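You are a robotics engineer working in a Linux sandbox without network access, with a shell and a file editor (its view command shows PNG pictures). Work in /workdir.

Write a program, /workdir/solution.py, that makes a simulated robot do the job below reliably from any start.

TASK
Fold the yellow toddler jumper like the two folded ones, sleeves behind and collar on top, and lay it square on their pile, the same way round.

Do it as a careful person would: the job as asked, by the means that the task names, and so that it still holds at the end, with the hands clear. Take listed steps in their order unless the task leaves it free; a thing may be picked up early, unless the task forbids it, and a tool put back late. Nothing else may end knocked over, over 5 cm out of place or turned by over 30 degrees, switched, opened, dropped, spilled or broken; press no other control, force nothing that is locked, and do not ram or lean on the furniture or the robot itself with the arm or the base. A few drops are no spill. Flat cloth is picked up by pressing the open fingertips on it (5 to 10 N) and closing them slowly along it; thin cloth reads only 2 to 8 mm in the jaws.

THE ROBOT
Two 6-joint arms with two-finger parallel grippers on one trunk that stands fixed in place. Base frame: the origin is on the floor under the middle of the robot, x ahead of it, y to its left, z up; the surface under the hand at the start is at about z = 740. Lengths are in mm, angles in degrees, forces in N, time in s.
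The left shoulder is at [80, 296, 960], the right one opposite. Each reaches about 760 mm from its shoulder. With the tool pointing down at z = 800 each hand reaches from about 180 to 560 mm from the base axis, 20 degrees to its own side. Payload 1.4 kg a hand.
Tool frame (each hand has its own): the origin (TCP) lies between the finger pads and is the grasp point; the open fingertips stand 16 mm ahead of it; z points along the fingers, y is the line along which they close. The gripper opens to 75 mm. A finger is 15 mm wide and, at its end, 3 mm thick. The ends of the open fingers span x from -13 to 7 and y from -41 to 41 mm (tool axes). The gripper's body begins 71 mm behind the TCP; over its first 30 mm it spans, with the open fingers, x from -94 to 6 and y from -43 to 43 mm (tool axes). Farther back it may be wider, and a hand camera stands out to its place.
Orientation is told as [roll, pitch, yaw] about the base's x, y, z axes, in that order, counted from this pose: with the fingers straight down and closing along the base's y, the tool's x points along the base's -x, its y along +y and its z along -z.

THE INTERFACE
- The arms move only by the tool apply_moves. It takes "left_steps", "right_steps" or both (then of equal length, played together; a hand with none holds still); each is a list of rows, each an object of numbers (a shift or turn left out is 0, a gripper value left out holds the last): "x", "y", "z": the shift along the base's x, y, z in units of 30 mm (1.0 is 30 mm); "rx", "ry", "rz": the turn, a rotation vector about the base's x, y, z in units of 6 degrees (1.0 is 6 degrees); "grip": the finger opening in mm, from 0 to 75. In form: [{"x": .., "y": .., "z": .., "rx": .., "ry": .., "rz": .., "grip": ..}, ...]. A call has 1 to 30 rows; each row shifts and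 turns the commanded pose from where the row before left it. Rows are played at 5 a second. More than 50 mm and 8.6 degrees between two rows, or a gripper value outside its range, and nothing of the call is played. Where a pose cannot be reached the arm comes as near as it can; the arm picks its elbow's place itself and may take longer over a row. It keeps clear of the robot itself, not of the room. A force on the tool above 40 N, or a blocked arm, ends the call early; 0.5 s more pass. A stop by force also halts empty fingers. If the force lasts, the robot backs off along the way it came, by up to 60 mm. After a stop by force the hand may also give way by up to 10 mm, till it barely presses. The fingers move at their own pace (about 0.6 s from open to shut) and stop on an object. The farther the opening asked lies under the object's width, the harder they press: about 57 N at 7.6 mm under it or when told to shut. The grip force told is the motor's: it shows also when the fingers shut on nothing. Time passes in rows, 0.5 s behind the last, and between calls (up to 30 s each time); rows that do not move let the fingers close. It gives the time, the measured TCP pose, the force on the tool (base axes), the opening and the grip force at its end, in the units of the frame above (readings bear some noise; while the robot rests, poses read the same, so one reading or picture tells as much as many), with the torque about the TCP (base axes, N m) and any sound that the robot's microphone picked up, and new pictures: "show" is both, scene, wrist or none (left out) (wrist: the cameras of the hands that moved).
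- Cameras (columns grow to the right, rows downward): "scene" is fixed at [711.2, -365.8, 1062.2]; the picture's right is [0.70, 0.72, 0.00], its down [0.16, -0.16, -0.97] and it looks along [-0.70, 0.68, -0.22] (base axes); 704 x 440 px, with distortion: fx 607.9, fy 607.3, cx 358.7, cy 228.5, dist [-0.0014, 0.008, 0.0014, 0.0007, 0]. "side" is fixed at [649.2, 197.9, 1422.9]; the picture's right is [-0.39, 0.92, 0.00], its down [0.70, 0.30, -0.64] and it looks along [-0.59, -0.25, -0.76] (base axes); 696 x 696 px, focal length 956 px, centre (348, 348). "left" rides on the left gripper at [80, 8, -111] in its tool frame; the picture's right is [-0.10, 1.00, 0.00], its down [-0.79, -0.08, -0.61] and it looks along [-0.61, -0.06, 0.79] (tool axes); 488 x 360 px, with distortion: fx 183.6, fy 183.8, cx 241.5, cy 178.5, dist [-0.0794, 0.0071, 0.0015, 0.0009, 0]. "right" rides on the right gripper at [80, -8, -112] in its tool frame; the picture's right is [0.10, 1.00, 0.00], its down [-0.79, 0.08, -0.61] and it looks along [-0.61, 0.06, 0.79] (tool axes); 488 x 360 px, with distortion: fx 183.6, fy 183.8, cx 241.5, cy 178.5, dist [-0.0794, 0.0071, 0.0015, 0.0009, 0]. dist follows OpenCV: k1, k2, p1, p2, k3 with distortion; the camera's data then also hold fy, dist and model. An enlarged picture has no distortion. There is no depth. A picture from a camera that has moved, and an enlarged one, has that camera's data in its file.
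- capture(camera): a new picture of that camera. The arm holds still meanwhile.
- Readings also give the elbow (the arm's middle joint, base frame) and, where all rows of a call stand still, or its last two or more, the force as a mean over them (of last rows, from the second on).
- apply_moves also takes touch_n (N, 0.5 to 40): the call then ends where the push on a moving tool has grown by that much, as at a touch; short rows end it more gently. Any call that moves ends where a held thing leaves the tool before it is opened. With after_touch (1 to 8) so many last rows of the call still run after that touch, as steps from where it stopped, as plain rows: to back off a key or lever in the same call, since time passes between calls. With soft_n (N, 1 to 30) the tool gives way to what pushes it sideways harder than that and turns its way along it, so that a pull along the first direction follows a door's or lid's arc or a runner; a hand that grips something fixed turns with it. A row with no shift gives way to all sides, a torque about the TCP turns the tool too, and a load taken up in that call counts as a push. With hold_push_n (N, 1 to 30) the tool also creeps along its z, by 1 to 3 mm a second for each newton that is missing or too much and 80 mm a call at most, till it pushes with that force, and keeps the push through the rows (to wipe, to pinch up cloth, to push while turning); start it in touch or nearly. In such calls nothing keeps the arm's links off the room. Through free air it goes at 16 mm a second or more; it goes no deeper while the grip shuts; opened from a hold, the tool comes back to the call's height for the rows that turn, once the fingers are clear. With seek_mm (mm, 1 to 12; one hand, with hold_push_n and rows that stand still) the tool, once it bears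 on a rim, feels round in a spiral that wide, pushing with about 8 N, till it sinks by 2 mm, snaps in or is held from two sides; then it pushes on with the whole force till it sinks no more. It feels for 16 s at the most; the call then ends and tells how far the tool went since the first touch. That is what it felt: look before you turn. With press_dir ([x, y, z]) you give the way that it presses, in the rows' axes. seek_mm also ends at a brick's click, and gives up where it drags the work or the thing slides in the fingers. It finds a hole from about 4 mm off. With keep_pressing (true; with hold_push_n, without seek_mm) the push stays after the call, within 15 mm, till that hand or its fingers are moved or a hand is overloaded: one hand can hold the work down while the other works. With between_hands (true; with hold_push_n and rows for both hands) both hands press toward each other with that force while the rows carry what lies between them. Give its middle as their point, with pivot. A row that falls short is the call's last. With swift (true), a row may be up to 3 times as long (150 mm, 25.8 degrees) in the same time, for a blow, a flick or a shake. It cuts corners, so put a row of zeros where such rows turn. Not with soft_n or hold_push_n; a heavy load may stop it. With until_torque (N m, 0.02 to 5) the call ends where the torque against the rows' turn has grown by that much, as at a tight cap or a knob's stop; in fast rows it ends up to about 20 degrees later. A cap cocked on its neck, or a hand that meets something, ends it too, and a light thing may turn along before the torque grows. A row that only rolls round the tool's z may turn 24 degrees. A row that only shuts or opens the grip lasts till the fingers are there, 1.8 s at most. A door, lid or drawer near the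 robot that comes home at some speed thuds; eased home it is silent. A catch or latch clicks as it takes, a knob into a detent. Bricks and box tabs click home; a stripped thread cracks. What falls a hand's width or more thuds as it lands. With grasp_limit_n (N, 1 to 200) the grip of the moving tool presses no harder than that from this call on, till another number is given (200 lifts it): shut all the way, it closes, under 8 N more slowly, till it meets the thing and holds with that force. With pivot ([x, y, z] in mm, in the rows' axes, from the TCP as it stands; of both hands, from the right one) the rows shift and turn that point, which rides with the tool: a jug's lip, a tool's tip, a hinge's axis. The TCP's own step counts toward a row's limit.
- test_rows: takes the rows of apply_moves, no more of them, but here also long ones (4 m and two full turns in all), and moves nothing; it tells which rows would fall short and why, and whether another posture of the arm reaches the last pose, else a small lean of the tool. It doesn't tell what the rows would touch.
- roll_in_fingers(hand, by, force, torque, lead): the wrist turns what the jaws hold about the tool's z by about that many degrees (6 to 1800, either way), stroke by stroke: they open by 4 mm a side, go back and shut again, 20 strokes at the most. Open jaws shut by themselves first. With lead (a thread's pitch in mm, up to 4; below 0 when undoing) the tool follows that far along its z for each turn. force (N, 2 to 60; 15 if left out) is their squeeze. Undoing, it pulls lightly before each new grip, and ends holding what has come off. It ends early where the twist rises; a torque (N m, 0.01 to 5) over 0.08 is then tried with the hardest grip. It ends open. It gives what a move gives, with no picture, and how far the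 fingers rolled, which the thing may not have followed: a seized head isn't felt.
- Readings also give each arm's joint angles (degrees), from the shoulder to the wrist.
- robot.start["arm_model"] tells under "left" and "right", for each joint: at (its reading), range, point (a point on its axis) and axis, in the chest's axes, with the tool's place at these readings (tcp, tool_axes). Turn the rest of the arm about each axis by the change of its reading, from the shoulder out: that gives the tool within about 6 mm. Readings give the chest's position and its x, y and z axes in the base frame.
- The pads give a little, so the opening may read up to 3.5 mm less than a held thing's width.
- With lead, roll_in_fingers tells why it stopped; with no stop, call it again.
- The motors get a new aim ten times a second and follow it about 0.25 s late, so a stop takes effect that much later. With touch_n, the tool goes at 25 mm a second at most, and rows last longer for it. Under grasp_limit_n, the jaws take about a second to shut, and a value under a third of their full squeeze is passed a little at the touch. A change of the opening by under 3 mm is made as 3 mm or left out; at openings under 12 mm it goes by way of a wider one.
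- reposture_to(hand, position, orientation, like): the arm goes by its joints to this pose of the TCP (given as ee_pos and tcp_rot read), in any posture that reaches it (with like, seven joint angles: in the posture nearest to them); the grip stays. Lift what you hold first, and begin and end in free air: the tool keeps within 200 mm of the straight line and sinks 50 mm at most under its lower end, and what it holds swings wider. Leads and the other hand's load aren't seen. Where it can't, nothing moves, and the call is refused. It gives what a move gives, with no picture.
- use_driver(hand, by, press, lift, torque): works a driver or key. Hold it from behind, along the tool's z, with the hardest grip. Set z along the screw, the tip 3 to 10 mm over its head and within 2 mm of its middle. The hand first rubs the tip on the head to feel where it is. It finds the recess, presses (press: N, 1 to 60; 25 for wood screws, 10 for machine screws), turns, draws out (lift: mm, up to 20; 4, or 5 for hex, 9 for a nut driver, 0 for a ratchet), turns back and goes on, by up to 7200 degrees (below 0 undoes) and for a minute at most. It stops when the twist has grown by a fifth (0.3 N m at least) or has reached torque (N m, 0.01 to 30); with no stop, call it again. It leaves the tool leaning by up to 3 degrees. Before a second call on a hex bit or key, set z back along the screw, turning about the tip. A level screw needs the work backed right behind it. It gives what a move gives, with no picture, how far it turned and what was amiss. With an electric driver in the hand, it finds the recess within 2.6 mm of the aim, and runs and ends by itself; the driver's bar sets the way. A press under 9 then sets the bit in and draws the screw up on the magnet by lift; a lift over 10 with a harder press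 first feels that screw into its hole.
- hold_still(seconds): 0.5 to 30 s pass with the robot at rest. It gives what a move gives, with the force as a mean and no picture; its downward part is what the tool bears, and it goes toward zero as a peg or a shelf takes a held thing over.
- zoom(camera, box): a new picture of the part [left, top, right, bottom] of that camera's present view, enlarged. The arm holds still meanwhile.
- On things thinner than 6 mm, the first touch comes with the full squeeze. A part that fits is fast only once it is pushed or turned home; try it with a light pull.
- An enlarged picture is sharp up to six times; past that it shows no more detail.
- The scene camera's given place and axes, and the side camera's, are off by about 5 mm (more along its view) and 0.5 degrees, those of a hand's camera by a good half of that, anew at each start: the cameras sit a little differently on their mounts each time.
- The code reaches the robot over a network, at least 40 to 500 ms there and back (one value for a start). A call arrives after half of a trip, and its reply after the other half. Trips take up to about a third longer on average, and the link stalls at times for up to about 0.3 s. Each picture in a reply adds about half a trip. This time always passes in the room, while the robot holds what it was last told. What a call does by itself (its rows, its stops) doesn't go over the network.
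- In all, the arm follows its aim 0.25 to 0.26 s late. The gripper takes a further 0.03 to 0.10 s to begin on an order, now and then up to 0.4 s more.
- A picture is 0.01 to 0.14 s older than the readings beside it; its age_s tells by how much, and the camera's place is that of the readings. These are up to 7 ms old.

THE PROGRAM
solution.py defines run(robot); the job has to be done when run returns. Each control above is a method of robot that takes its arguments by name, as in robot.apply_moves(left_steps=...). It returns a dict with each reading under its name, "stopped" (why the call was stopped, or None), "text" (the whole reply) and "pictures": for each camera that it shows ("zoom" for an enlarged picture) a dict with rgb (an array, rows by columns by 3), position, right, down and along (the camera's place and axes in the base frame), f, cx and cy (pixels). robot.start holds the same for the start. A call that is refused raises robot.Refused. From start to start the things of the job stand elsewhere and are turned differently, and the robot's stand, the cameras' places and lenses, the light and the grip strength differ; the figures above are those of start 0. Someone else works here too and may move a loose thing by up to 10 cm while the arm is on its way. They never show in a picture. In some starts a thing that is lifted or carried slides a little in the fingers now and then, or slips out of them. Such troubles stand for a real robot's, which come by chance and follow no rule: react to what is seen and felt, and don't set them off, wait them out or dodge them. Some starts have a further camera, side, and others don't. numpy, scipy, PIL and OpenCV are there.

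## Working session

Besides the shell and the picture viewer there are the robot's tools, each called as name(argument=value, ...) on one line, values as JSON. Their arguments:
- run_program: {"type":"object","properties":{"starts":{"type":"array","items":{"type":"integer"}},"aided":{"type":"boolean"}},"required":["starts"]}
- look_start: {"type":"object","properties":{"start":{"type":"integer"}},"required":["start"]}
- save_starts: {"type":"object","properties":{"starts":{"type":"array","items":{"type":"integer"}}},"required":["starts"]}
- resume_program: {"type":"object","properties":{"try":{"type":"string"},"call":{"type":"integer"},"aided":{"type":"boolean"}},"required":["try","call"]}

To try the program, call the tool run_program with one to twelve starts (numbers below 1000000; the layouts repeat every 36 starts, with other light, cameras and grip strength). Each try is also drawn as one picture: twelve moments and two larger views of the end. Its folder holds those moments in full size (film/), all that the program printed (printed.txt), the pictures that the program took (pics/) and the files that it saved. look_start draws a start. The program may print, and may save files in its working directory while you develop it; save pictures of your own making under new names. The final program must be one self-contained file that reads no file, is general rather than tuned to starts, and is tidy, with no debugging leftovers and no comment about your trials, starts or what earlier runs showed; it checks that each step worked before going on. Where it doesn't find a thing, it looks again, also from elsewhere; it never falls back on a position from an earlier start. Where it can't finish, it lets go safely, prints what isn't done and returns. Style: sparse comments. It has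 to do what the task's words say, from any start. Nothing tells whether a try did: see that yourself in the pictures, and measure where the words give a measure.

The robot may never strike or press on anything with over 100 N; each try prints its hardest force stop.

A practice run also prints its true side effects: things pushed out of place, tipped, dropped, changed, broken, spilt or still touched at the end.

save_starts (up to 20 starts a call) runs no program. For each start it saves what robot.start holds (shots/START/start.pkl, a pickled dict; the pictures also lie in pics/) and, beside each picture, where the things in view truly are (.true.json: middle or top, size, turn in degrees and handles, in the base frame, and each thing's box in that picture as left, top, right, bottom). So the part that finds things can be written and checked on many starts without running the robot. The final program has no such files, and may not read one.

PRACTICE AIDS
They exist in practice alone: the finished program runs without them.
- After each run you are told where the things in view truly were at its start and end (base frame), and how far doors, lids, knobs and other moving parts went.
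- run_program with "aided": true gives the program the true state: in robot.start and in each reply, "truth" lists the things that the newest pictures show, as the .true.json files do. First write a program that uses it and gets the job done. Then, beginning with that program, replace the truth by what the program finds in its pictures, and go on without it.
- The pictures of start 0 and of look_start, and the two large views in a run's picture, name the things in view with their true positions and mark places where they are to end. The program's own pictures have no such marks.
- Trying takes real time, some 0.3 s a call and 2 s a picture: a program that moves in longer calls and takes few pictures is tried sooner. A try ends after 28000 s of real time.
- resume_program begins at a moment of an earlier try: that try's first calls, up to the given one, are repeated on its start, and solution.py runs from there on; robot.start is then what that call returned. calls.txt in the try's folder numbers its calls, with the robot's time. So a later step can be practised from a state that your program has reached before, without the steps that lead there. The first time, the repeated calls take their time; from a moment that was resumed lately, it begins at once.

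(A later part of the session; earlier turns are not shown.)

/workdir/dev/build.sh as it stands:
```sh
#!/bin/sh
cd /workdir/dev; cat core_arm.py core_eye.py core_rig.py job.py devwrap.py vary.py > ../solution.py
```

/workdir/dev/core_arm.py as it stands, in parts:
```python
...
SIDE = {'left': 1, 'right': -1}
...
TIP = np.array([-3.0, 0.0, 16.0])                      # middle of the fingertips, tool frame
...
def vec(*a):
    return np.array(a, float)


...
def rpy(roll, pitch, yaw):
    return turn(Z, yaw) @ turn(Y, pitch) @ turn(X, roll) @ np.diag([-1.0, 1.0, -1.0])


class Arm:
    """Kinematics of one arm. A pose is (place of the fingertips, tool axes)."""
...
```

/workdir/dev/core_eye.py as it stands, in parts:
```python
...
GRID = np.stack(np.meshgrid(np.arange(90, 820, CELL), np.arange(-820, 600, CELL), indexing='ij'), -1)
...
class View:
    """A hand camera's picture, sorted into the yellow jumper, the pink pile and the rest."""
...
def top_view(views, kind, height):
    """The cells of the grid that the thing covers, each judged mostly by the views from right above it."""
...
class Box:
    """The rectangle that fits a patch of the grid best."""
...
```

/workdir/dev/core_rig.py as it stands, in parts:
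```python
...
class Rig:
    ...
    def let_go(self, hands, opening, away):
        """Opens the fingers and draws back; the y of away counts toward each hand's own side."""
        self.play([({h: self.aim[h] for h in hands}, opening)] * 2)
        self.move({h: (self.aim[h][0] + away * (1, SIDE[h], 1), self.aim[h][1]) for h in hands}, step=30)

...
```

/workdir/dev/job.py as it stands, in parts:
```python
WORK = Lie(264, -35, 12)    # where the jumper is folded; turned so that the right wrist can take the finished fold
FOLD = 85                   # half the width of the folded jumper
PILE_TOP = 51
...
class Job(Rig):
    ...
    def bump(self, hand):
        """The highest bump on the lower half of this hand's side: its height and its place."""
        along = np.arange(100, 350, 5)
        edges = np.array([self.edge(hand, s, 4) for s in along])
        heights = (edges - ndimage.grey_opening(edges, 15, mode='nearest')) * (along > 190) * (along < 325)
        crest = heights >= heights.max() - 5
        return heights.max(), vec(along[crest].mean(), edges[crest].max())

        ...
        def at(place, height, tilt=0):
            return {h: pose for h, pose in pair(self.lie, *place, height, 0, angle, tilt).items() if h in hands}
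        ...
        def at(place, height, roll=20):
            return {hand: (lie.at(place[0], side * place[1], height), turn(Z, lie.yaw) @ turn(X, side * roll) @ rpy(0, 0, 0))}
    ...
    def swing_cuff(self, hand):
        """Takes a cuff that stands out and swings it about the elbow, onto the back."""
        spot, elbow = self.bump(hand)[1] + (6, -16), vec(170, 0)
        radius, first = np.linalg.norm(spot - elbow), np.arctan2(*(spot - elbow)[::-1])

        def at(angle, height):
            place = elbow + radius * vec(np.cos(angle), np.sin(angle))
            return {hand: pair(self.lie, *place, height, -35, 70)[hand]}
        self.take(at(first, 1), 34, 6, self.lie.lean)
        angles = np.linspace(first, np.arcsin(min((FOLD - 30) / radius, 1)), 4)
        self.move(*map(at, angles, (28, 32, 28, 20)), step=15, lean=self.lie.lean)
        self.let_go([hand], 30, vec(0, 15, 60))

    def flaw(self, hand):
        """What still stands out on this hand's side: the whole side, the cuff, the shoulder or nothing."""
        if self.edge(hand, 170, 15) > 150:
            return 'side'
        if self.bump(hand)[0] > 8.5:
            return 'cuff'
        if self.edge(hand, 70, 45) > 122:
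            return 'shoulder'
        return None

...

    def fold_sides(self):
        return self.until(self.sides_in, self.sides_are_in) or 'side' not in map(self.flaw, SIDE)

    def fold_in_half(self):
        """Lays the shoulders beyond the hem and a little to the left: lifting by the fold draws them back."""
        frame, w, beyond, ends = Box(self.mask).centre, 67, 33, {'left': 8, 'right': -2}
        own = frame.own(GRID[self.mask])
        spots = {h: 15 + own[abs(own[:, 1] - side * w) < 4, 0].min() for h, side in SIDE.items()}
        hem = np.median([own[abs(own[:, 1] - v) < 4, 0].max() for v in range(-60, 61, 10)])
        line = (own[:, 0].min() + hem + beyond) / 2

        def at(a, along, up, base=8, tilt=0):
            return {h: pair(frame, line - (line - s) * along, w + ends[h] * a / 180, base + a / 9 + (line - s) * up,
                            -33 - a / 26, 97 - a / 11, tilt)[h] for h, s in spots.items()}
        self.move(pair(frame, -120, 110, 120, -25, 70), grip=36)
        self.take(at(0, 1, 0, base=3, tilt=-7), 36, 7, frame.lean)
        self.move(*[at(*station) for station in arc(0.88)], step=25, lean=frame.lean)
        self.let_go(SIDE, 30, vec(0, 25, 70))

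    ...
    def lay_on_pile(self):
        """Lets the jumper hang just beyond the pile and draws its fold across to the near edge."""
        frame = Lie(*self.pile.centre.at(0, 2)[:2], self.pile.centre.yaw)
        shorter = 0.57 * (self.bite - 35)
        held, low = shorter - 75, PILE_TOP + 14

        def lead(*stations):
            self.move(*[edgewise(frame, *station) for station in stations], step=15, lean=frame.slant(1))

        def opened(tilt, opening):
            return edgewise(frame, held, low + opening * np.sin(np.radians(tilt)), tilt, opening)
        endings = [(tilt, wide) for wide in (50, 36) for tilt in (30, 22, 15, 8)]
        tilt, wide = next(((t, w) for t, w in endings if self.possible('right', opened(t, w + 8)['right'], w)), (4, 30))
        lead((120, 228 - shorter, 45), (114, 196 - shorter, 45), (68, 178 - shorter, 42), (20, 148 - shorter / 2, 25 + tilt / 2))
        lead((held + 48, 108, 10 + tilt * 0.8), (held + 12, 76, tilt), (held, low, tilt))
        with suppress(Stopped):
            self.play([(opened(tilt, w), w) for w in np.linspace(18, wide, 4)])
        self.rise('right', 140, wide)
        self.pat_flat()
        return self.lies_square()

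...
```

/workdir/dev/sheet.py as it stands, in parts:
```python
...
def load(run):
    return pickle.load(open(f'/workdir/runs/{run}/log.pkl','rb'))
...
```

```bash
cd /workdir/dev; cat tv.py sheet.py t46.py | head -120
```

```text
"""tv.py RUN starts tag[:index] halfwidth scale [height] -> calibrated ortho mosaics of runs of consecutive look calls"""
import sys,pickle,glob
from sheet import tile,label,load,bright,fit
exec(open('core_arm.py').read()+open('core_eye.py').read())
def groups(run):
    st,log=load(run); out=[]; prev=None
    for i,(t,r,e) in enumerate(log,1):
        if t.endswith('look') and r.get('pictures'):
            if prev!=(t,i-1): out.append((t,i,[]))
            out[-1][2].append((r,e)); prev=(t,i)
    return st,out
def ortho(st,items,height,half,scale,xr=(170,690),yc=None,overlay=True):
    arms={h:Arm(st['arm_model'][h],np.array(st['chest position'])) for h in SIDE}; white={}; views=[]
    acc=np.zeros(GRID.shape[:2]+(3,)); best=np.zeros(GRID.shape[:2])
    for r,e in items:
        for h in SIDE:
            if h in r['pictures']:
                arms[h].errors=np.r_[e[h],0,0,0][:15]; v=View(r,h,arms[h],white); views.append((v,r['pictures'][h]['rgb']/white[h]*190))
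    m=top_view([v for v,_ in views],'jumper',height)
    P=GRID[m] if m.any() else GRID.reshape(-1,2)
    yc=(P[:,1].min()+P[:,1].max())/2 if yc is None else yc
    if xr is None: c=(P[:,0].min()+P[:,0].max())/2; xr=(c-half,c+half)
    xs=np.arange(xr[1],xr[0],-scale); ys=np.arange(yc+half,yc-half,-scale)
    G=globals()['GRID']; globals()['GRID']=np.stack(np.meshgrid(xs,ys,indexing='ij'),-1)
    acc=np.zeros(GRID.shape[:2]+(3,)); best=np.zeros(GRID.shape[:2])
    for v,rgb in views:
        seen,steep=v.sample(np.dstack([rgb,v.known|ndimage.binary_closing(v.known,iterations=4)]),TABLE+height); w=(seen[...,3]>0.99)*steep
        k=w>best; acc[k]=seen[...,:3][k]; best=np.maximum(best,w)
    globals()['GRID']=G
    a=np.clip(acc,0,255).astype(np.uint8)
    for x in range(100,900,100):
        i=int((xr[1]-x)/scale); cv2.line(a,(0,i),(12,i),(0,90,255),1); cv2.putText(a,str(x),(14,i+4),0,0.4,(0,90,255),1)
    for y in range(-900,900,100):
        j=int((yc+half-y)/scale); cv2.line(a,(j,0),(j,12),(0,90,255),1); cv2.putText(a,str(y),(j+2,22),0,0.4,(0,90,255),1)
    if overlay:
        for x,y in rim_of(m)[::3]: cv2.circle(a,(int((yc+half-y)/scale),int((xr[1]-x)/scale)),0,(255,0,0),-1)
    return a
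if __name__=='__main__':
    n,starts,tags=sys.argv[1],sys.argv[2].split(','),sys.argv[3].split(',')
    half,scale=float(sys.argv[4]),float(sys.argv[5]); height=float(sys.argv[6]) if len(sys.argv)>6 else 5
    ims=[]
    for s in starts:
        st,gs=groups(f'{n}_start{s}')
        for tag in tags:
            tag,_,k=tag.partition(':'); sel=[g for g in gs if tag in g[0]]
            if k: sel=sel[int(k):][:1]
            for t,i,items in sel:
                small=any(w in t for w in('packet','pile'))
                ims.append(label(ortho(st,items,68 if 'check_pile' in t else 18 if 'packet' in t else height,half,scale,None if small or len(sys.argv)>7 else (170,690)),f'{s} #{i} {t.split("/")[0]}'))
    tile(ims,1990)
import sys, pickle, numpy as np, cv2
from vis import *
def sheet(run, cams=('scene','side','left','right','zoom'), sel=None, H=300, W=1900, name='a', tags=None):
    st,log=pickle.load(open(f'/workdir/runs/{run}/log.pkl','rb'))
    ims=[]
    for i,(tag,r,c) in enumerate(log,1):
        if sel and not sel(i): continue
        if tags and not any(t in tag for t in tags): continue
        for cam in cams:
            if cam in r.get('pictures',{}):
                a=bright(r['pictures'][cam]['rgb'],150)
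                a=cv2.resize(a,(int(a.shape[1]*H/a.shape[0]),H),interpolation=cv2.INTER_AREA)
                cv2.putText(a,f'{i} {tag} {cam}',(3,14),0,0.5,(255,0,0),2); ims.append(a)
    tile(ims,W,name)
def tile(ims,W=1900,name='a'):
    H=max(a.shape[0] for a in ims)
    rows=[];x=W
    for a in ims:
        if x+a.shape[1]>W: rows.append(np.zeros((H,W,3),np.uint8)); x=0
        rows[-1][:a.shape[0],x:x+a.shape[1]]=a; x+=a.shape[1]+2
    save(name,np.vstack(rows))
if __name__=='__main__':
    import glob,os
    run=os.path.basename(sorted(glob.glob(f'/workdir/runs/{sys.argv[1]}*'))[-1])
    cams=sys.argv[2].split(',') if len(sys.argv)>2 else ('scene','side','left','right','zoom')
    H=int(sys.argv[3]) if len(sys.argv)>3 else 290
    lo,hi=(int(sys.argv[4]),int(sys.argv[5])) if len(sys.argv)>5 else (0,9999)
    sheet(run,cams,H=H,sel=lambda i:lo<=i<=hi)
def load(run):
    return pickle.load(open(f'/workdir/runs/{run}/log.pkl','rb'))
def pics(run,tag,cam):
    return [r['pictures'][cam] for t,r,c in load(run)[1] if t==tag and cam in r.get('pictures',{})]
def fit(a,H): return cv2.resize(a,(int(a.shape[1]*H/a.shape[0]),H),interpolation=cv2.INTER_AREA)
def label(a,t):
    a=np.ascontiguousarray(a); cv2.putText(a,t,(3,a.shape[0]-6),0,0.5,(255,0,0),2); return a
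import sys,numpy as np
from sheet import load
for s in sys.argv[2].split(','):
    st,log=load(f'{sys.argv[1]}_start{s}'); ys=[]; p=None
    for t,r,e in log:
        for th in r.get('truth') or []:
            if th['name'].startswith('yellow') and 'check_pile' in t: ys.append(th)
            if th['name'].startswith('folded') and th['centre'][2]>770: p=th
    out=[]
    for y in (ys[0],ys[-1]):
        c=np.array(y['corners'])[:,:2]-p['centre'][:2]
        out.append('top %d z %d x %.0f..%.0f y %.0f..%.0f neck %s'%(y['top_z'],y['centre'][2],c[:,0].min(),c[:,0].max(),c[:,1].min(),c[:,1].max(),(np.array(y['neck'][:2])-p['centre'][:2])))
    print(s,' -> '.join(out))
```

```bash
cd /workdir/dev; cat > t50.py <<'E'
"""t50 RUN starts: widths of strip, packet and on pile"""
import sys,pickle
from sheet import load
exec(open('core_arm.py').read()+open('core_eye.py').read())
def groups(run):
    st,log=load(run); out=[]; prev=None
    for i,(t,r,e) in enumerate(log,1):
        if t.endswith('look') and r.get('pictures'):
            if prev!=(t,i-1): out.append((t,i,[]))
            out[-1][2].append((r,e)); prev=(t,i)
    return st,log,out
def mask(st,items,height):
    arms={h:Arm(st['arm_model'][h],np.array(st['chest position'])) for h in SIDE}; white={}; views=[]
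    for r,e in items:
        for h in SIDE:
            if h in r['pictures']:
                arms[h].errors=np.r_[e[h],0,0,0][:15]; views.append(View(r,h,arms[h],white))
    return top_view(views,'jumper',height)
def widths(m,fr,ss,start):
    own=fr.own(GRID[m]); s0=np.percentile(own[:,0],0.5) if start else np.percentile(own[:,0],99.5); out=[]
    for s in ss:
        k=abs(own[:,0]-(s0+s))<4; out.append((own[k,1].min()-1,own[k,1].max()+1) if k.any() else (0,0))
    return np.array(out)
if __name__=='__main__':
  n=sys.argv[1]
  for s in sys.argv[2].split(','):
    st,log,gs=groups(f'{n}_start{s}')
    h1=[i for i,(t,r,e) in enumerate(log,1) if 'fold_in_half' in t]
    sv=[g for g in gs if g[0].endswith('survey/look')]
    strip=mask(st,[g for g in sv if g[1]<h1[0]][-1][2],8); packet=mask(st,[g for g in sv if g[1]>h1[-1]][0][2],18)
    pile=mask(st,[g for g in gs if 'check_pile' in g[0]][-1][2],68)
    a=widths(strip,Box(strip).centre,(35,60,100,180,260,335),1); b=widths(packet,Box(packet).centre,(140,120,80,30),1); c=widths(pile,Box(pile).centre,(140,120,80,30),1)
    W=lambda a:(a[:,1]-a[:,0]).round().astype(int)
    # fingertip spacing in H1
    sp=[]
    for i in h1:
        r=log[i-1][1]; sp.append(np.linalg.norm((np.array(r['left_ee_pos'])+rpy(*r['left_tcp_rot'])@TIP-np.array(r['right_ee_pos'])-rpy(*r['right_tcp_rot'])@TIP)[:2]))
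    print(s,'strip',W(a),'packet',W(b),'pile',W(c),'spacing',np.round(sp[-5:-1]),'yaws %.0f %.0f %.0f'%(Box(strip).centre.yaw,Box(packet).centre.yaw,Box(pile).centre.yaw))
E
python3 t50.py 033 130,131,132,133,134,136,137,138,140,141,142,143 & python3 t50.py 031 108,109,110,111,112,113,114,120,128,135,139,171 > /tmp/o31; wait; cat /tmp/o31
```

```text
130 strip [178 178 172 172 179 189] packet [191 194 194 189] pile [189 188 189 182] spacing [135. 133. 137. 137.] yaws 11 13 3
131 strip [181 177 173 172 174 178] packet [184 191 191 189] pile [196 190 180 172] spacing [147. 142. 138. 137.] yaws 11 12 2
132 strip [181 180 173 169 173 174] packet [179 186 189 186] pile [197 195 185 175] spacing [130. 127. 131. 132.] yaws 11 14 6
133 strip [177 176 170 167 174 190] packet [196 195 188 186] pile [188 184 180 176] spacing [130. 128. 132. 129.] yaws 13 16 1
134 strip [178 178 175 165 166 174] packet [170 184 180 177] pile [184 182 180 168] spacing [122. 119. 130. 131.] yaws 7 11 1
136 strip [189 194 188 187 191 186] packet [194 214 217 212] pile [210 209 206 200] spacing [129. 127. 130. 130.] yaws 20 19 7
137 strip [186 186 180 177 176 172] packet [188 189 188 190] pile [196 192 186 184] spacing [125. 125. 135. 134.] yaws 11 10 1
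138 strip [179 175 170 172 180 189] packet [184 197 197 191] pile [198 192 186 180] spacing [122. 119. 131. 131.] yaws 11 13 2
140 strip [185 187 184 178 181 189] packet [199 200 197 195] pile [216 206 197 188] spacing [111. 113. 126. 127.] yaws 11 13 2
141 strip [178 184 173 173 173 182] packet [186 198 193 190] pile [182 182 180 180] spacing [152. 149. 140. 139.] yaws 11 15 2
142 strip [183 186 181 178 184 184] packet [197 199 198 199] pile [200 198 192 184] spacing [118. 118. 130. 130.] yaws 11 12 1
143 strip [176 180 170 169 173 180] packet [184 187 191 187] pile [190 184 182 174] spacing [112. 115. 128. 129.] yaws 11 11 1
108 strip [175 174 173 170 180 195] packet [186 200 201 194] pile [190 188 186 184] spacing [145. 139. 142. 142.] yaws 16 22 -2
109 strip [179 181 178 177 177 186] packet [198 198 193 191] pile [188 188 184 182] spacing [160. 154. 145. 145.] yaws 10 8 -0
110 strip [175 180 173 174 179 192] packet [200 200 196 192] pile [196 194 188 180] spacing [140. 134. 139. 138.] yaws 11 14 -1
111 strip [178 181 178 184 189 192] packet [193 201 201 199] pile [202 198 194 189] spacing [131. 127. 135. 134.] yaws 12 13 3
112 strip [185 184 179 180 179 185] packet [190 196 195 193] pile [188 186 180 180] spacing [133. 131. 137. 137.] yaws 10 11 -2
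113 strip [175 176 169 166 168 174] packet [175 190 189 185] pile [186 178 184 172] spacing [133. 129. 133. 133.] yaws 13 15 -2
114 strip [182 182 174 175 177 184] packet [201 201 201 195] pile [198 196 190 182] spacing [132. 125. 136. 136.] yaws 12 13 2
120 strip [191 189 174 169 173 179] packet [192 197 189 187] pile [196 188 178 174] spacing [147. 142. 145. 146.] yaws 8 8 0
128 strip [176 178 171 169 175 187] packet [182 194 190 183] pile [188 186 184 176] spacing [140. 137. 143. 145.] yaws 10 14 0
135 strip [172 177 173 176 179 191] packet [194 198 198 194] pile [198 193 190 181] spacing [128. 127. 138. 138.] yaws 15 14 -4
139 strip [182 183 178 176 181 187] packet [193 199 195 193] pile [194 190 188 182] spacing [132. 128. 136. 136.] yaws 14 17 2
171 strip [184 182 182 181 187 200] packet [204 211 206 200] pile [210 206 196 186] spacing [126. 124. 134. 135.] yaws 11 7 2
```

```bash
cd /workdir/dev; python3 tv.py 033 136,132 survey:2,survey:3,survey:4,survey:5,survey:6 230 1.17 7 c
```

```text
(no output)
```

View /workdir/v/a.png

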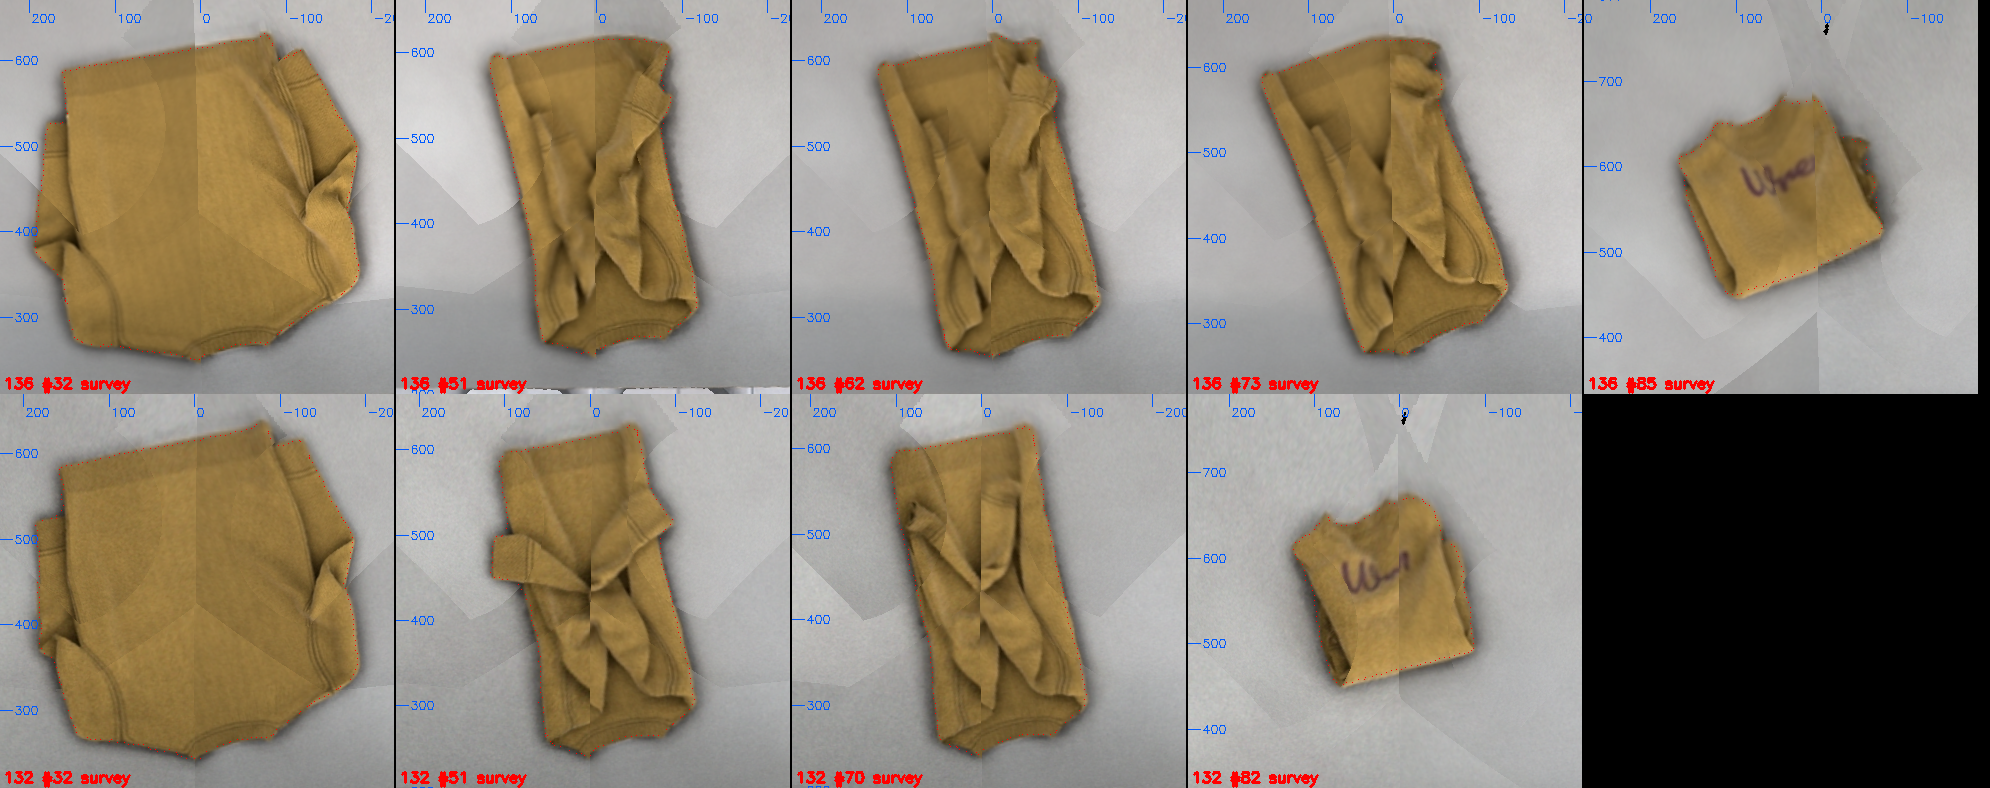

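```bash
cd /workdir/runs; for r in 033_start140 032_start126; do grep -v "^    |" $r/log.txt | grep -A40 "NOTE strip" | cut -c1-190 | head -42; echo; done; grep -v "^    |" 033_start130/log.txt | grep -A24 "NOTE strip" | cut -c1-190
```

```text
NOTE strip middle [434.   2.] yaw 11.1 size 357 x 181 out 7
#65 fold_in_half apply_moves t=155.6 real 1071 
    l 9 tip [300.4  78.8 865.7] [2.8, -27.6, -60.1] err [3.4 1.9 0.2] F [1.5, -0.1, 0.6] w 35.8 0.1
    r 9 tip [ 339.5 -125.   861.5] [-3.3, -25.9, 81.0] err [ 1.1 -2.1 -2.4] F [1.1, 0.4, -0.6] w 35.8 0.1
#66 fold_in_half/take/approach/look apply_moves t=157.4 real 1074 
    l 6 tip [269.7  26.1 824.1] [12.6, -33.6, -92.1] err [3.7 0.6 3.9] F [0.2, 0.3, 0.3] w 35.8 0.0
    r 6 tip [292.4 -88.5 817.5] [-11.8, -31.2, 112.7] err [ 3.  -0.8  0.4] F [-0.3, 0.3, 0.1] w 35.8 0.0
#67 fold_in_half/take/pinch apply_moves t=158.4 real 1077 
    l 1 tip [269.   26.2 782.1] [12.5, -33.5, -92.1] err [2.9 0.7 2.1] F [-0.4, 0.8, 0.4] w 35.8 0.1
    r 1 tip [291.8 -89.  775.5] [-11.8, -31.2, 112.8] err [ 2.3 -1.4 -1.7] F [-0.2, 0.0, 1.2] w 35.8 0.1
#68 fold_in_half/take/pinch apply_moves t=160.0 real 1096 stopped in row 5 (left hand): the force on the tool passed its limit at 40 N (the readings are from after the stop); the commanded p
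    l 6 tip [267.7  26.4 759. ] [12.6, -33.7, -92.2] err [ 20.7 -24.   24.8] F [0.0, 0.3, 0.2] w 35.8 0.1
    r 6 tip [291.4 -88.4 754.6] [-12.2, -31.2, 113.3] err [16.9 16.4 17.4] F [-0.8, -0.1, 0.7] w 35.8 0.1
NOTE STOP pinch Stopped('stopped in row 5 (left hand): the force on the tool passed its limit at 40 N (the readings are from a
#69 set_down apply_moves t=161.0 real 1106 
    l 2 tip [268.2  26.4 758.7] [12.6, -33.8, -92.2] err [-0.3 -0.2  0.8] F [-1.4, 0.6, 2.7] w 35.8 0.0
    r 2 tip [291.7 -88.8 754.3] [-12.2, -31.2, 113.2] err [-0.1  0.1  0.9] F [-0.5, -0.7, 0.0] w 35.8 0.1
test every row is in reach
#70 set_down/rise apply_moves t=163.6 real 1130 
    l 9 tip [266.5  29.  882.3] [12.2, -33.4, -92.2] err [-1.7  2.  -5.2] F [0.6, 0.3, -0.5] w 35.8 0.0
test every row is in reach
#71 set_down/rise apply_moves t=166.2 real 1141 
    r 9 tip [288.6 -88.2 882. ] [-11.7, -31.3, 113.1] err [-2.7  1.  -1.9] F [-0.3, -0.2, -0.1] w 35.8 0.1
#72 survey/look apply_moves t=170.5 real 1146 
TRUTH {'centre': [440.0, 5.0, 749.0], 'corners': [[298.0, -118.0, 746.0], [632.0, -53.0, 752.0], [594.0, 134.0, 750.0], [264.0, 64.0, 746.0]], 'top_z': 774.0, 'neck': [265.0, -31.0, 742.0], 
    l 18 tip [331.1 117.2 943.2] [-1.0, -3.9, -1.1] err [-1.6 -0.7 -0.8] F [0.1, -0.3, -0.2] w 0.0 39.9
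    r 18 tip [ 328.5 -115.2  943.6] [1.3, -3.9, -1.0] err [-2.8  1.9 -1. ] F [-0.5, -0.6, -0.8] w 0.0 40.1
#73 survey/look apply_moves t=172.9 real 1150 
TRUTH {'centre': [440.0, 5.0, 749.0], 'corners': [[298.0, -118.0, 746.0], [632.0, -53.0, 752.0], [594.0, 134.0, 750.0], [264.0, 64.0, 746.0]], 'top_z': 774.0, 'neck': [265.0, -31.0, 742.0], 
    l 8 tip [458.7 195.7 929.5] [0.4, -4.1, -0.3] err [ 0.2 -1.4  0.4] F [-0.7, 0.0, -0.2] w 0.0 39.9
    r 8 tip [ 456.2 -196.5  931.8] [-0.4, -4.2, -1.4] err [-1.2 -0.6  1.5] F [-1.2, 0.9, -0.2] w 0.0 40.2
#74 survey/look apply_moves t=175.3 real 1153 
TRUTH {'centre': [440.0, 5.0, 749.0], 'corners': [[298.0, -118.0, 746.0], [632.0, -53.0, 752.0], [594.0, 134.0, 750.0], [264.0, 64.0, 746.0]], 'top_z': 774.0, 'neck': [265.0, -31.0, 742.0], 
    l 8 tip [510.1 112.9 894.4] [2.7, -16.6, -40.5] err [1.9 4.  1.4] F [-1.4, -0.4, -0.3] w 0.0 39.9
    r 8 tip [ 507.9 -110.4  897.3] [-2.3, -17.3, 38.8] err [ 1.7 -2.3  2.8] F [-0.6, -0.8, -0.5] w 0.0 40.4
NOTE strip middle [431.   1.] yaw 11.0 size 350 x 187 out 7
#75 fold_in_half apply_moves t=178.1 real 1156 
    l 9 tip [298.2  79.8 865.5] [2.6, -27.3, -60.0] err [ 4.5  3.7 -0.1] F [2.0, -0.6, 0.1] w 35.8 0.0
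    r 9 tip [ 335.8 -125.3  859.6] [-3.4, -25.9, 80.5] err [ 0.9 -1.7 -4.3] F [1.8, -0.1, 0.4] w 35.8 0.0
#76 fold_in_half/take/approach/look apply_moves t=179.9 real 1158 
    l 6 tip [270.   28.2 822.4] [12.6, -33.6, -92.3] err [2.  2.2 2.2] F [0.7, 0.2, -0.2] w 35.8 0.1
    r 6 tip [293.6 -88.5 818.1] [-12.2, -31.2, 112.7] err [ 2.3 -1.1  1. ] F [-0.3, -0.8, 0.2] w 35.8 0.1

NOTE strip middle [421.  14.] yaw 12.2 size 357 x 160 out 24
#65 fold_in_half apply_moves t=191.3 real 1146 
    l 10 tip [282.1 106.9 853.4] [-2.6, -22.0, -57.8] err [ 2.1 -0.5 -0.8] F [1.1, -0.5, 1.7] w 36.0 0.1
    r 10 tip [ 326.1 -117.5  862.9] [-1.2, -24.8, 79.9] err [1.1 0.1 0.1] F [1.9, 0.8, 0.6] w 36.0 0.0
#66 fold_in_half/take/approach/look apply_moves t=193.5 real 1149 
    l 6 tip [266.2  61.1 806.7] [4.6, -29.9, -87.5] err [3.  0.2 0.9] F [0.4, 0.1, 0.4] w 36.0 0.1
    r 6 tip [272.4 -85.  815.9] [-9.1, -31.3, 111.8] err [0.9 0.6 0.5] F [-0.6, 0.4, 0.5] w 36.0 0.0
#67 fold_in_half/take/pinch apply_moves t=195.2 real 1151 
    l 1 tip [265.   61.3 767.1] [4.3, -29.7, -87.6] err [2.  0.2 1.1] F [0.5, 1.0, 0.8] w 36.0 0.0
    r 1 tip [272.3 -83.3 776.6] [-9.5, -31.4, 112.0] err [0.5 2.2 1.2] F [1.0, -0.7, 0.4] w 36.0 0.0
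#68 fold_in_half/take/pinch apply_moves t=197.2 real 1172 stopped in row 6 (left hand): the force on the tool passed its limit at 40 N (the readings are from after the stop); the commanded p
    l 6 tip [261.9  64.1 739.8] [3.7, -29.1, -87.4] err [ 19.5 -22.2  15.2] F [-0.7, 1.9, 3.2] w 36.0 0.1
    r 6 tip [270.9 -84.8 750.5] [-9.0, -31.3, 111.8] err [13.7 19.1 14.2] F [0.1, -0.4, -0.2] w 36.0 0.0
NOTE STOP pinch Stopped('stopped in row 6 (left hand): the force on the tool passed its limit at 40 N (the readings are from a
#69 set_down apply_moves t=198.6 real 1199 
    l 2 tip [262.9  64.6 739.7] [3.7, -29.1, -87.3] err [ 0.3 -0.1  1.1] F [0.1, 2.1, 3.6] w 36.0 0.1
    r 2 tip [270.8 -85.2 750.3] [-8.9, -31.3, 111.8] err [-0.2 -0.2  0.1] F [0.3, -0.2, -0.5] w 36.0 0.1
test every row is in reach
NOTE end True 36
#70 set_down/rise apply_moves t=201.9 real 1287 
    l 9 tip [262.8  64.9 869.5] [3.5, -28.8, -87.4] err [-0.7  1.1 -3.4] F [0.2, 0.5, -1.8] w 36.0 0.0
test every row is in reach
NOTE end True 36
#71 set_down/rise apply_moves t=205.2 real 1330 
    r 9 tip [267.9 -88.2 878. ] [-8.3, -31.2, 111.5] err [-2.5 -2.8 -4.2] F [-0.4, -0.5, -0.4] w 36.0 0.0
#72 survey/look apply_moves t=209.7 real 1335 
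TRUTH {'centre': [421.0, 12.0, 750.0], 'corners': [[275.0, -105.0, 742.0], [607.0, -26.0, 754.0], [575.0, 144.0, 745.0], [230.0, 15.0, 742.0]], 'top_z': 785.0, 'neck': [250.0, -33.0, 742.0],
    l 18 tip [327.9 133.1 944.8] [-0.1, 3.9, -0.4] err [-1.4 -0.5 -0.5] F [-1.2, -0.2, -0.9] w 0.0 41.1
    r 18 tip [ 328.6 -123.   945.1] [0.4, -2.4, -1.8] err [-1.5 -0.9 -0.9] F [-0.7, 1.0, 0.3] w 0.0 41.8
#73 survey/look apply_moves t=213.0 real 1340 
TRUTH {'centre': [421.0, 12.0, 750.0], 'corners': [[275.0, -105.0, 742.0], [607.0, -26.0, 754.0], [575.0, 144.0, 745.0], [230.0, 15.0, 742.0]], 'top_z': 785.0, 'neck': [250.0, -33.0, 742.0],
    l 9 tip [452.  204.8 928.9] [-1.6, 0.2, 0.4] err [-1.2 -0.9  0.1] F [0.3, 0.1, -0.8] w 0.0 42.0
    r 9 tip [ 455.9 -197.6  932. ] [-0.8, -2.2, -2.5] err [ 0.1 -0.   0.2] F [-1.3, 0.6, -0.3] w 0.0 41.8
#74 survey/look apply_moves t=216.1 real 1345 
TRUTH {'centre': [421.0, 12.0, 750.0], 'corners': [[275.0, -105.0, 742.0], [607.0, -26.0, 754.0], [575.0, 144.0, 745.0], [230.0, 15.0, 742.0]], 'top_z': 785.0, 'neck': [250.0, -33.0, 742.0],
    l 8 tip [505.3 127.1 886.9] [-2.4, -11.0, -39.2] err [1.2 3.2 1.2] F [-0.8, 0.2, 0.3] w 0.0 41.2
    r 8 tip [ 504.4 -114.   896.4] [-1.7, -15.3, 37.3] err [ 0.5 -3.1  2.1] F [0.0, 0.0, 0.3] w 0.0 41.9
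NOTE strip middle [418.  13.] yaw 12.1 size 350 x 167 out 22
#75 fold_in_half apply_moves t=219.9 real 1349 
    l 10 tip [279.7 107.6 853. ] [-2.5, -22.1, -57.7] err [ 2.4  0.9 -1.2] F [1.8, -0.2, -0.6] w 36.0 0.0
    r 10 tip [ 323.9 -121.   861.4] [-1.1, -24.6, 79.6] err [ 1.8 -2.7 -1.4] F [1.4, 1.0, 0.5] w 36.0 0.1
#76 fold_in_half/take/approach/look apply_moves t=222.1 real 1352 

NOTE strip middle [433.   3.] yaw 10.9 size 354 x 175 out 10
#54 fold_in_half apply_moves t=146.8 real 1000 
    l 9 tip [292.3  85.9 860.5] [1.4, -25.9, -58.9] err [-1.9  1.1 -1.4] F [2.1, -0.1, 0.0] w 36.0 0.1
    r 9 tip [ 338.  -131.9  857.9] [0.1, -24.5, 81.3] err [ 2. -2. -1.] F [2.0, 0.4, 0.0] w 36.0 0.0
#55 fold_in_half/take/approach/look apply_moves t=148.8 real 1003 
    l 6 tip [264.9  37.4 816.7] [10.2, -32.6, -90.1] err [0.1 2.3 0.7] F [-0.1, 0.3, 0.3] w 36.0 0.0
    r 6 tip [294.6 -94.8 814. ] [-8.4, -31.4, 112.5] err [ 1.3 -0.7  2. ] F [0.8, -0.4, 1.0] w 36.0 0.0
#56 fold_in_half/take/pinch apply_moves t=150.1 real 1007 
    l 1 tip [263.2  38.4 776.8] [10.1, -32.4, -90.0] err [-1.6  3.4  0.5] F [-0.4, 0.0, -0.2] w 36.0 0.0
    r 1 tip [294.7 -95.6 774.5] [-8.1, -31.4, 112.3] err [ 1.4 -1.5  2.5] F [0.3, 0.2, 0.9] w 36.0 0.1
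#57 fold_in_half/take/pinch apply_moves t=152.1 real 1026 
    l 6 tip [262.7  38.8 751.8] [9.4, -32.1, -89.8] err [ 17.1 -21.4  19.9] F [0.3, -0.1, 9.1] w 36.0 0.0
    r 6 tip [291.3 -96.7 746. ] [-7.8, -30.9, 112.4] err [13.8 14.9 13. ] F [0.2, -0.7, 7.2] w 36.0 0.6
#58 fold_in_half/take/pinch apply_moves t=154.9 real 1067 
    l 9 tip [261.1  36.4 751.4] [9.3, -32.2, -90.3] err [ 14.6 -23.8  19.4] F [-0.1, -0.4, 9.2] w 1.9 51.1
    r 9 tip [296.4 -94.  746.5] [-9.4, -31.0, 113.7] err [19.8 18.  13.5] F [0.8, -1.3, 8.0] w 2.8 23.9
#59 fold_in_half/take/pinch apply_moves t=156.4 real 1089 
    l 4 tip [262.3  35.7 766.1] [9.5, -32.5, -90.6] err [-2.5  0.6 -2.6] F [-1.2, -0.1, -1.3] w 1.9 50.5
    r 4 tip [293.1 -93.7 761.3] [-8.7, -31.7, 113.3] err [-0.1  0.5 -3. ] F [-0.3, 1.1, 0.1] w 2.8 24.1
NOTE pinch 0 [1.9, 2.8]
#60 fold_in_half apply_moves t=162.4 real 1183 
    l 26 tip [597.  108.4 773.8] [2.5, -39.6, -71.0] err [-1.9 -0.   2.6] F [0.0, 0.2, 0.1] w 1.9 51.1
    r 26 tip [621.3 -26.4 770.4] [-17.3, -40.4, 103.6] err [-2.4  2.6  3.4] F [3.4, 0.3, -1.0] w 2.5 22.8
#61 fold_in_half/let_go apply_moves t=163.8 real 1203 
    l 2 tip [598.8 107.7 774.1] [2.4, -39.9, -70.8] err [-0.2 -0.8  2.9] F [-0.5, 0.3, 0.0] w 29.8 0.1
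```

```bash
cd /workdir/dev; cp job.py job_033.py
python3 - <<'E'
s=open('job.py').read()
s=s.replace("FOLD = 85                   # half the width of the folded jumper","FOLD = 81                   # half the width between the side folds, which spread a little later")
s=s.replace("self.pile.centre.at(0, 2)[:2]","self.pile.centre.at(0, -1)[:2]")
s=s.replace("Box(self.mask).centre, 67, 33, {'left': 8, 'right': -2}","Box(self.mask).centre, 65, 39, {'left': 8, 'right': -2}")
s=s.replace("if self.bump(hand)[0] > 8.5:","if self.bump(hand)[0] > 8.5 + 5 * self.swings[hand]:")
s=s.replace("""        self.let_go([hand], 30, vec(0, 15, 60))
""","""        self.let_go([hand], 30, vec(0, 15, 60))
        self.swings[hand] += 1
""")
s=s.replace("""    def fold_sides(self):
""","""    def fold_sides(self):
        self.swings = dict.fromkeys(SIDE, 0)
""")
open('job.py','w').write(s)
E
diff job.py job_033.py; ./build.sh; timeout 550 python3 fake.py 0 2>&1 | tail
```

```text
4c4
< FOLD = 81                   # half the width between the side folds, which spread a little later
---
> FOLD = 85                   # half the width of the folded jumper
181d180
<         self.swings[hand] += 1
187c186
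<         if self.bump(hand)[0] > 8.5 + 5 * self.swings[hand]:
---
>         if self.bump(hand)[0] > 8.5:
211d209
<         self.swings = dict.fromkeys(SIDE, 0)
216c214
<         frame, w, beyond, ends = Box(self.mask).centre, 65, 39, {'left': 8, 'right': -2}
---
>         frame, w, beyond, ends = Box(self.mask).centre, 67, 33, {'left': 8, 'right': -2}
294c292
<         frame = Lie(*self.pile.centre.at(0, -1)[:2], self.pile.centre.yaw)
---
>         frame = Lie(*self.pile.centre.at(0, 2)[:2], self.pile.centre.yaw)
start 0
The jumper lies folded on the pile.
  time 222 calls 90
```

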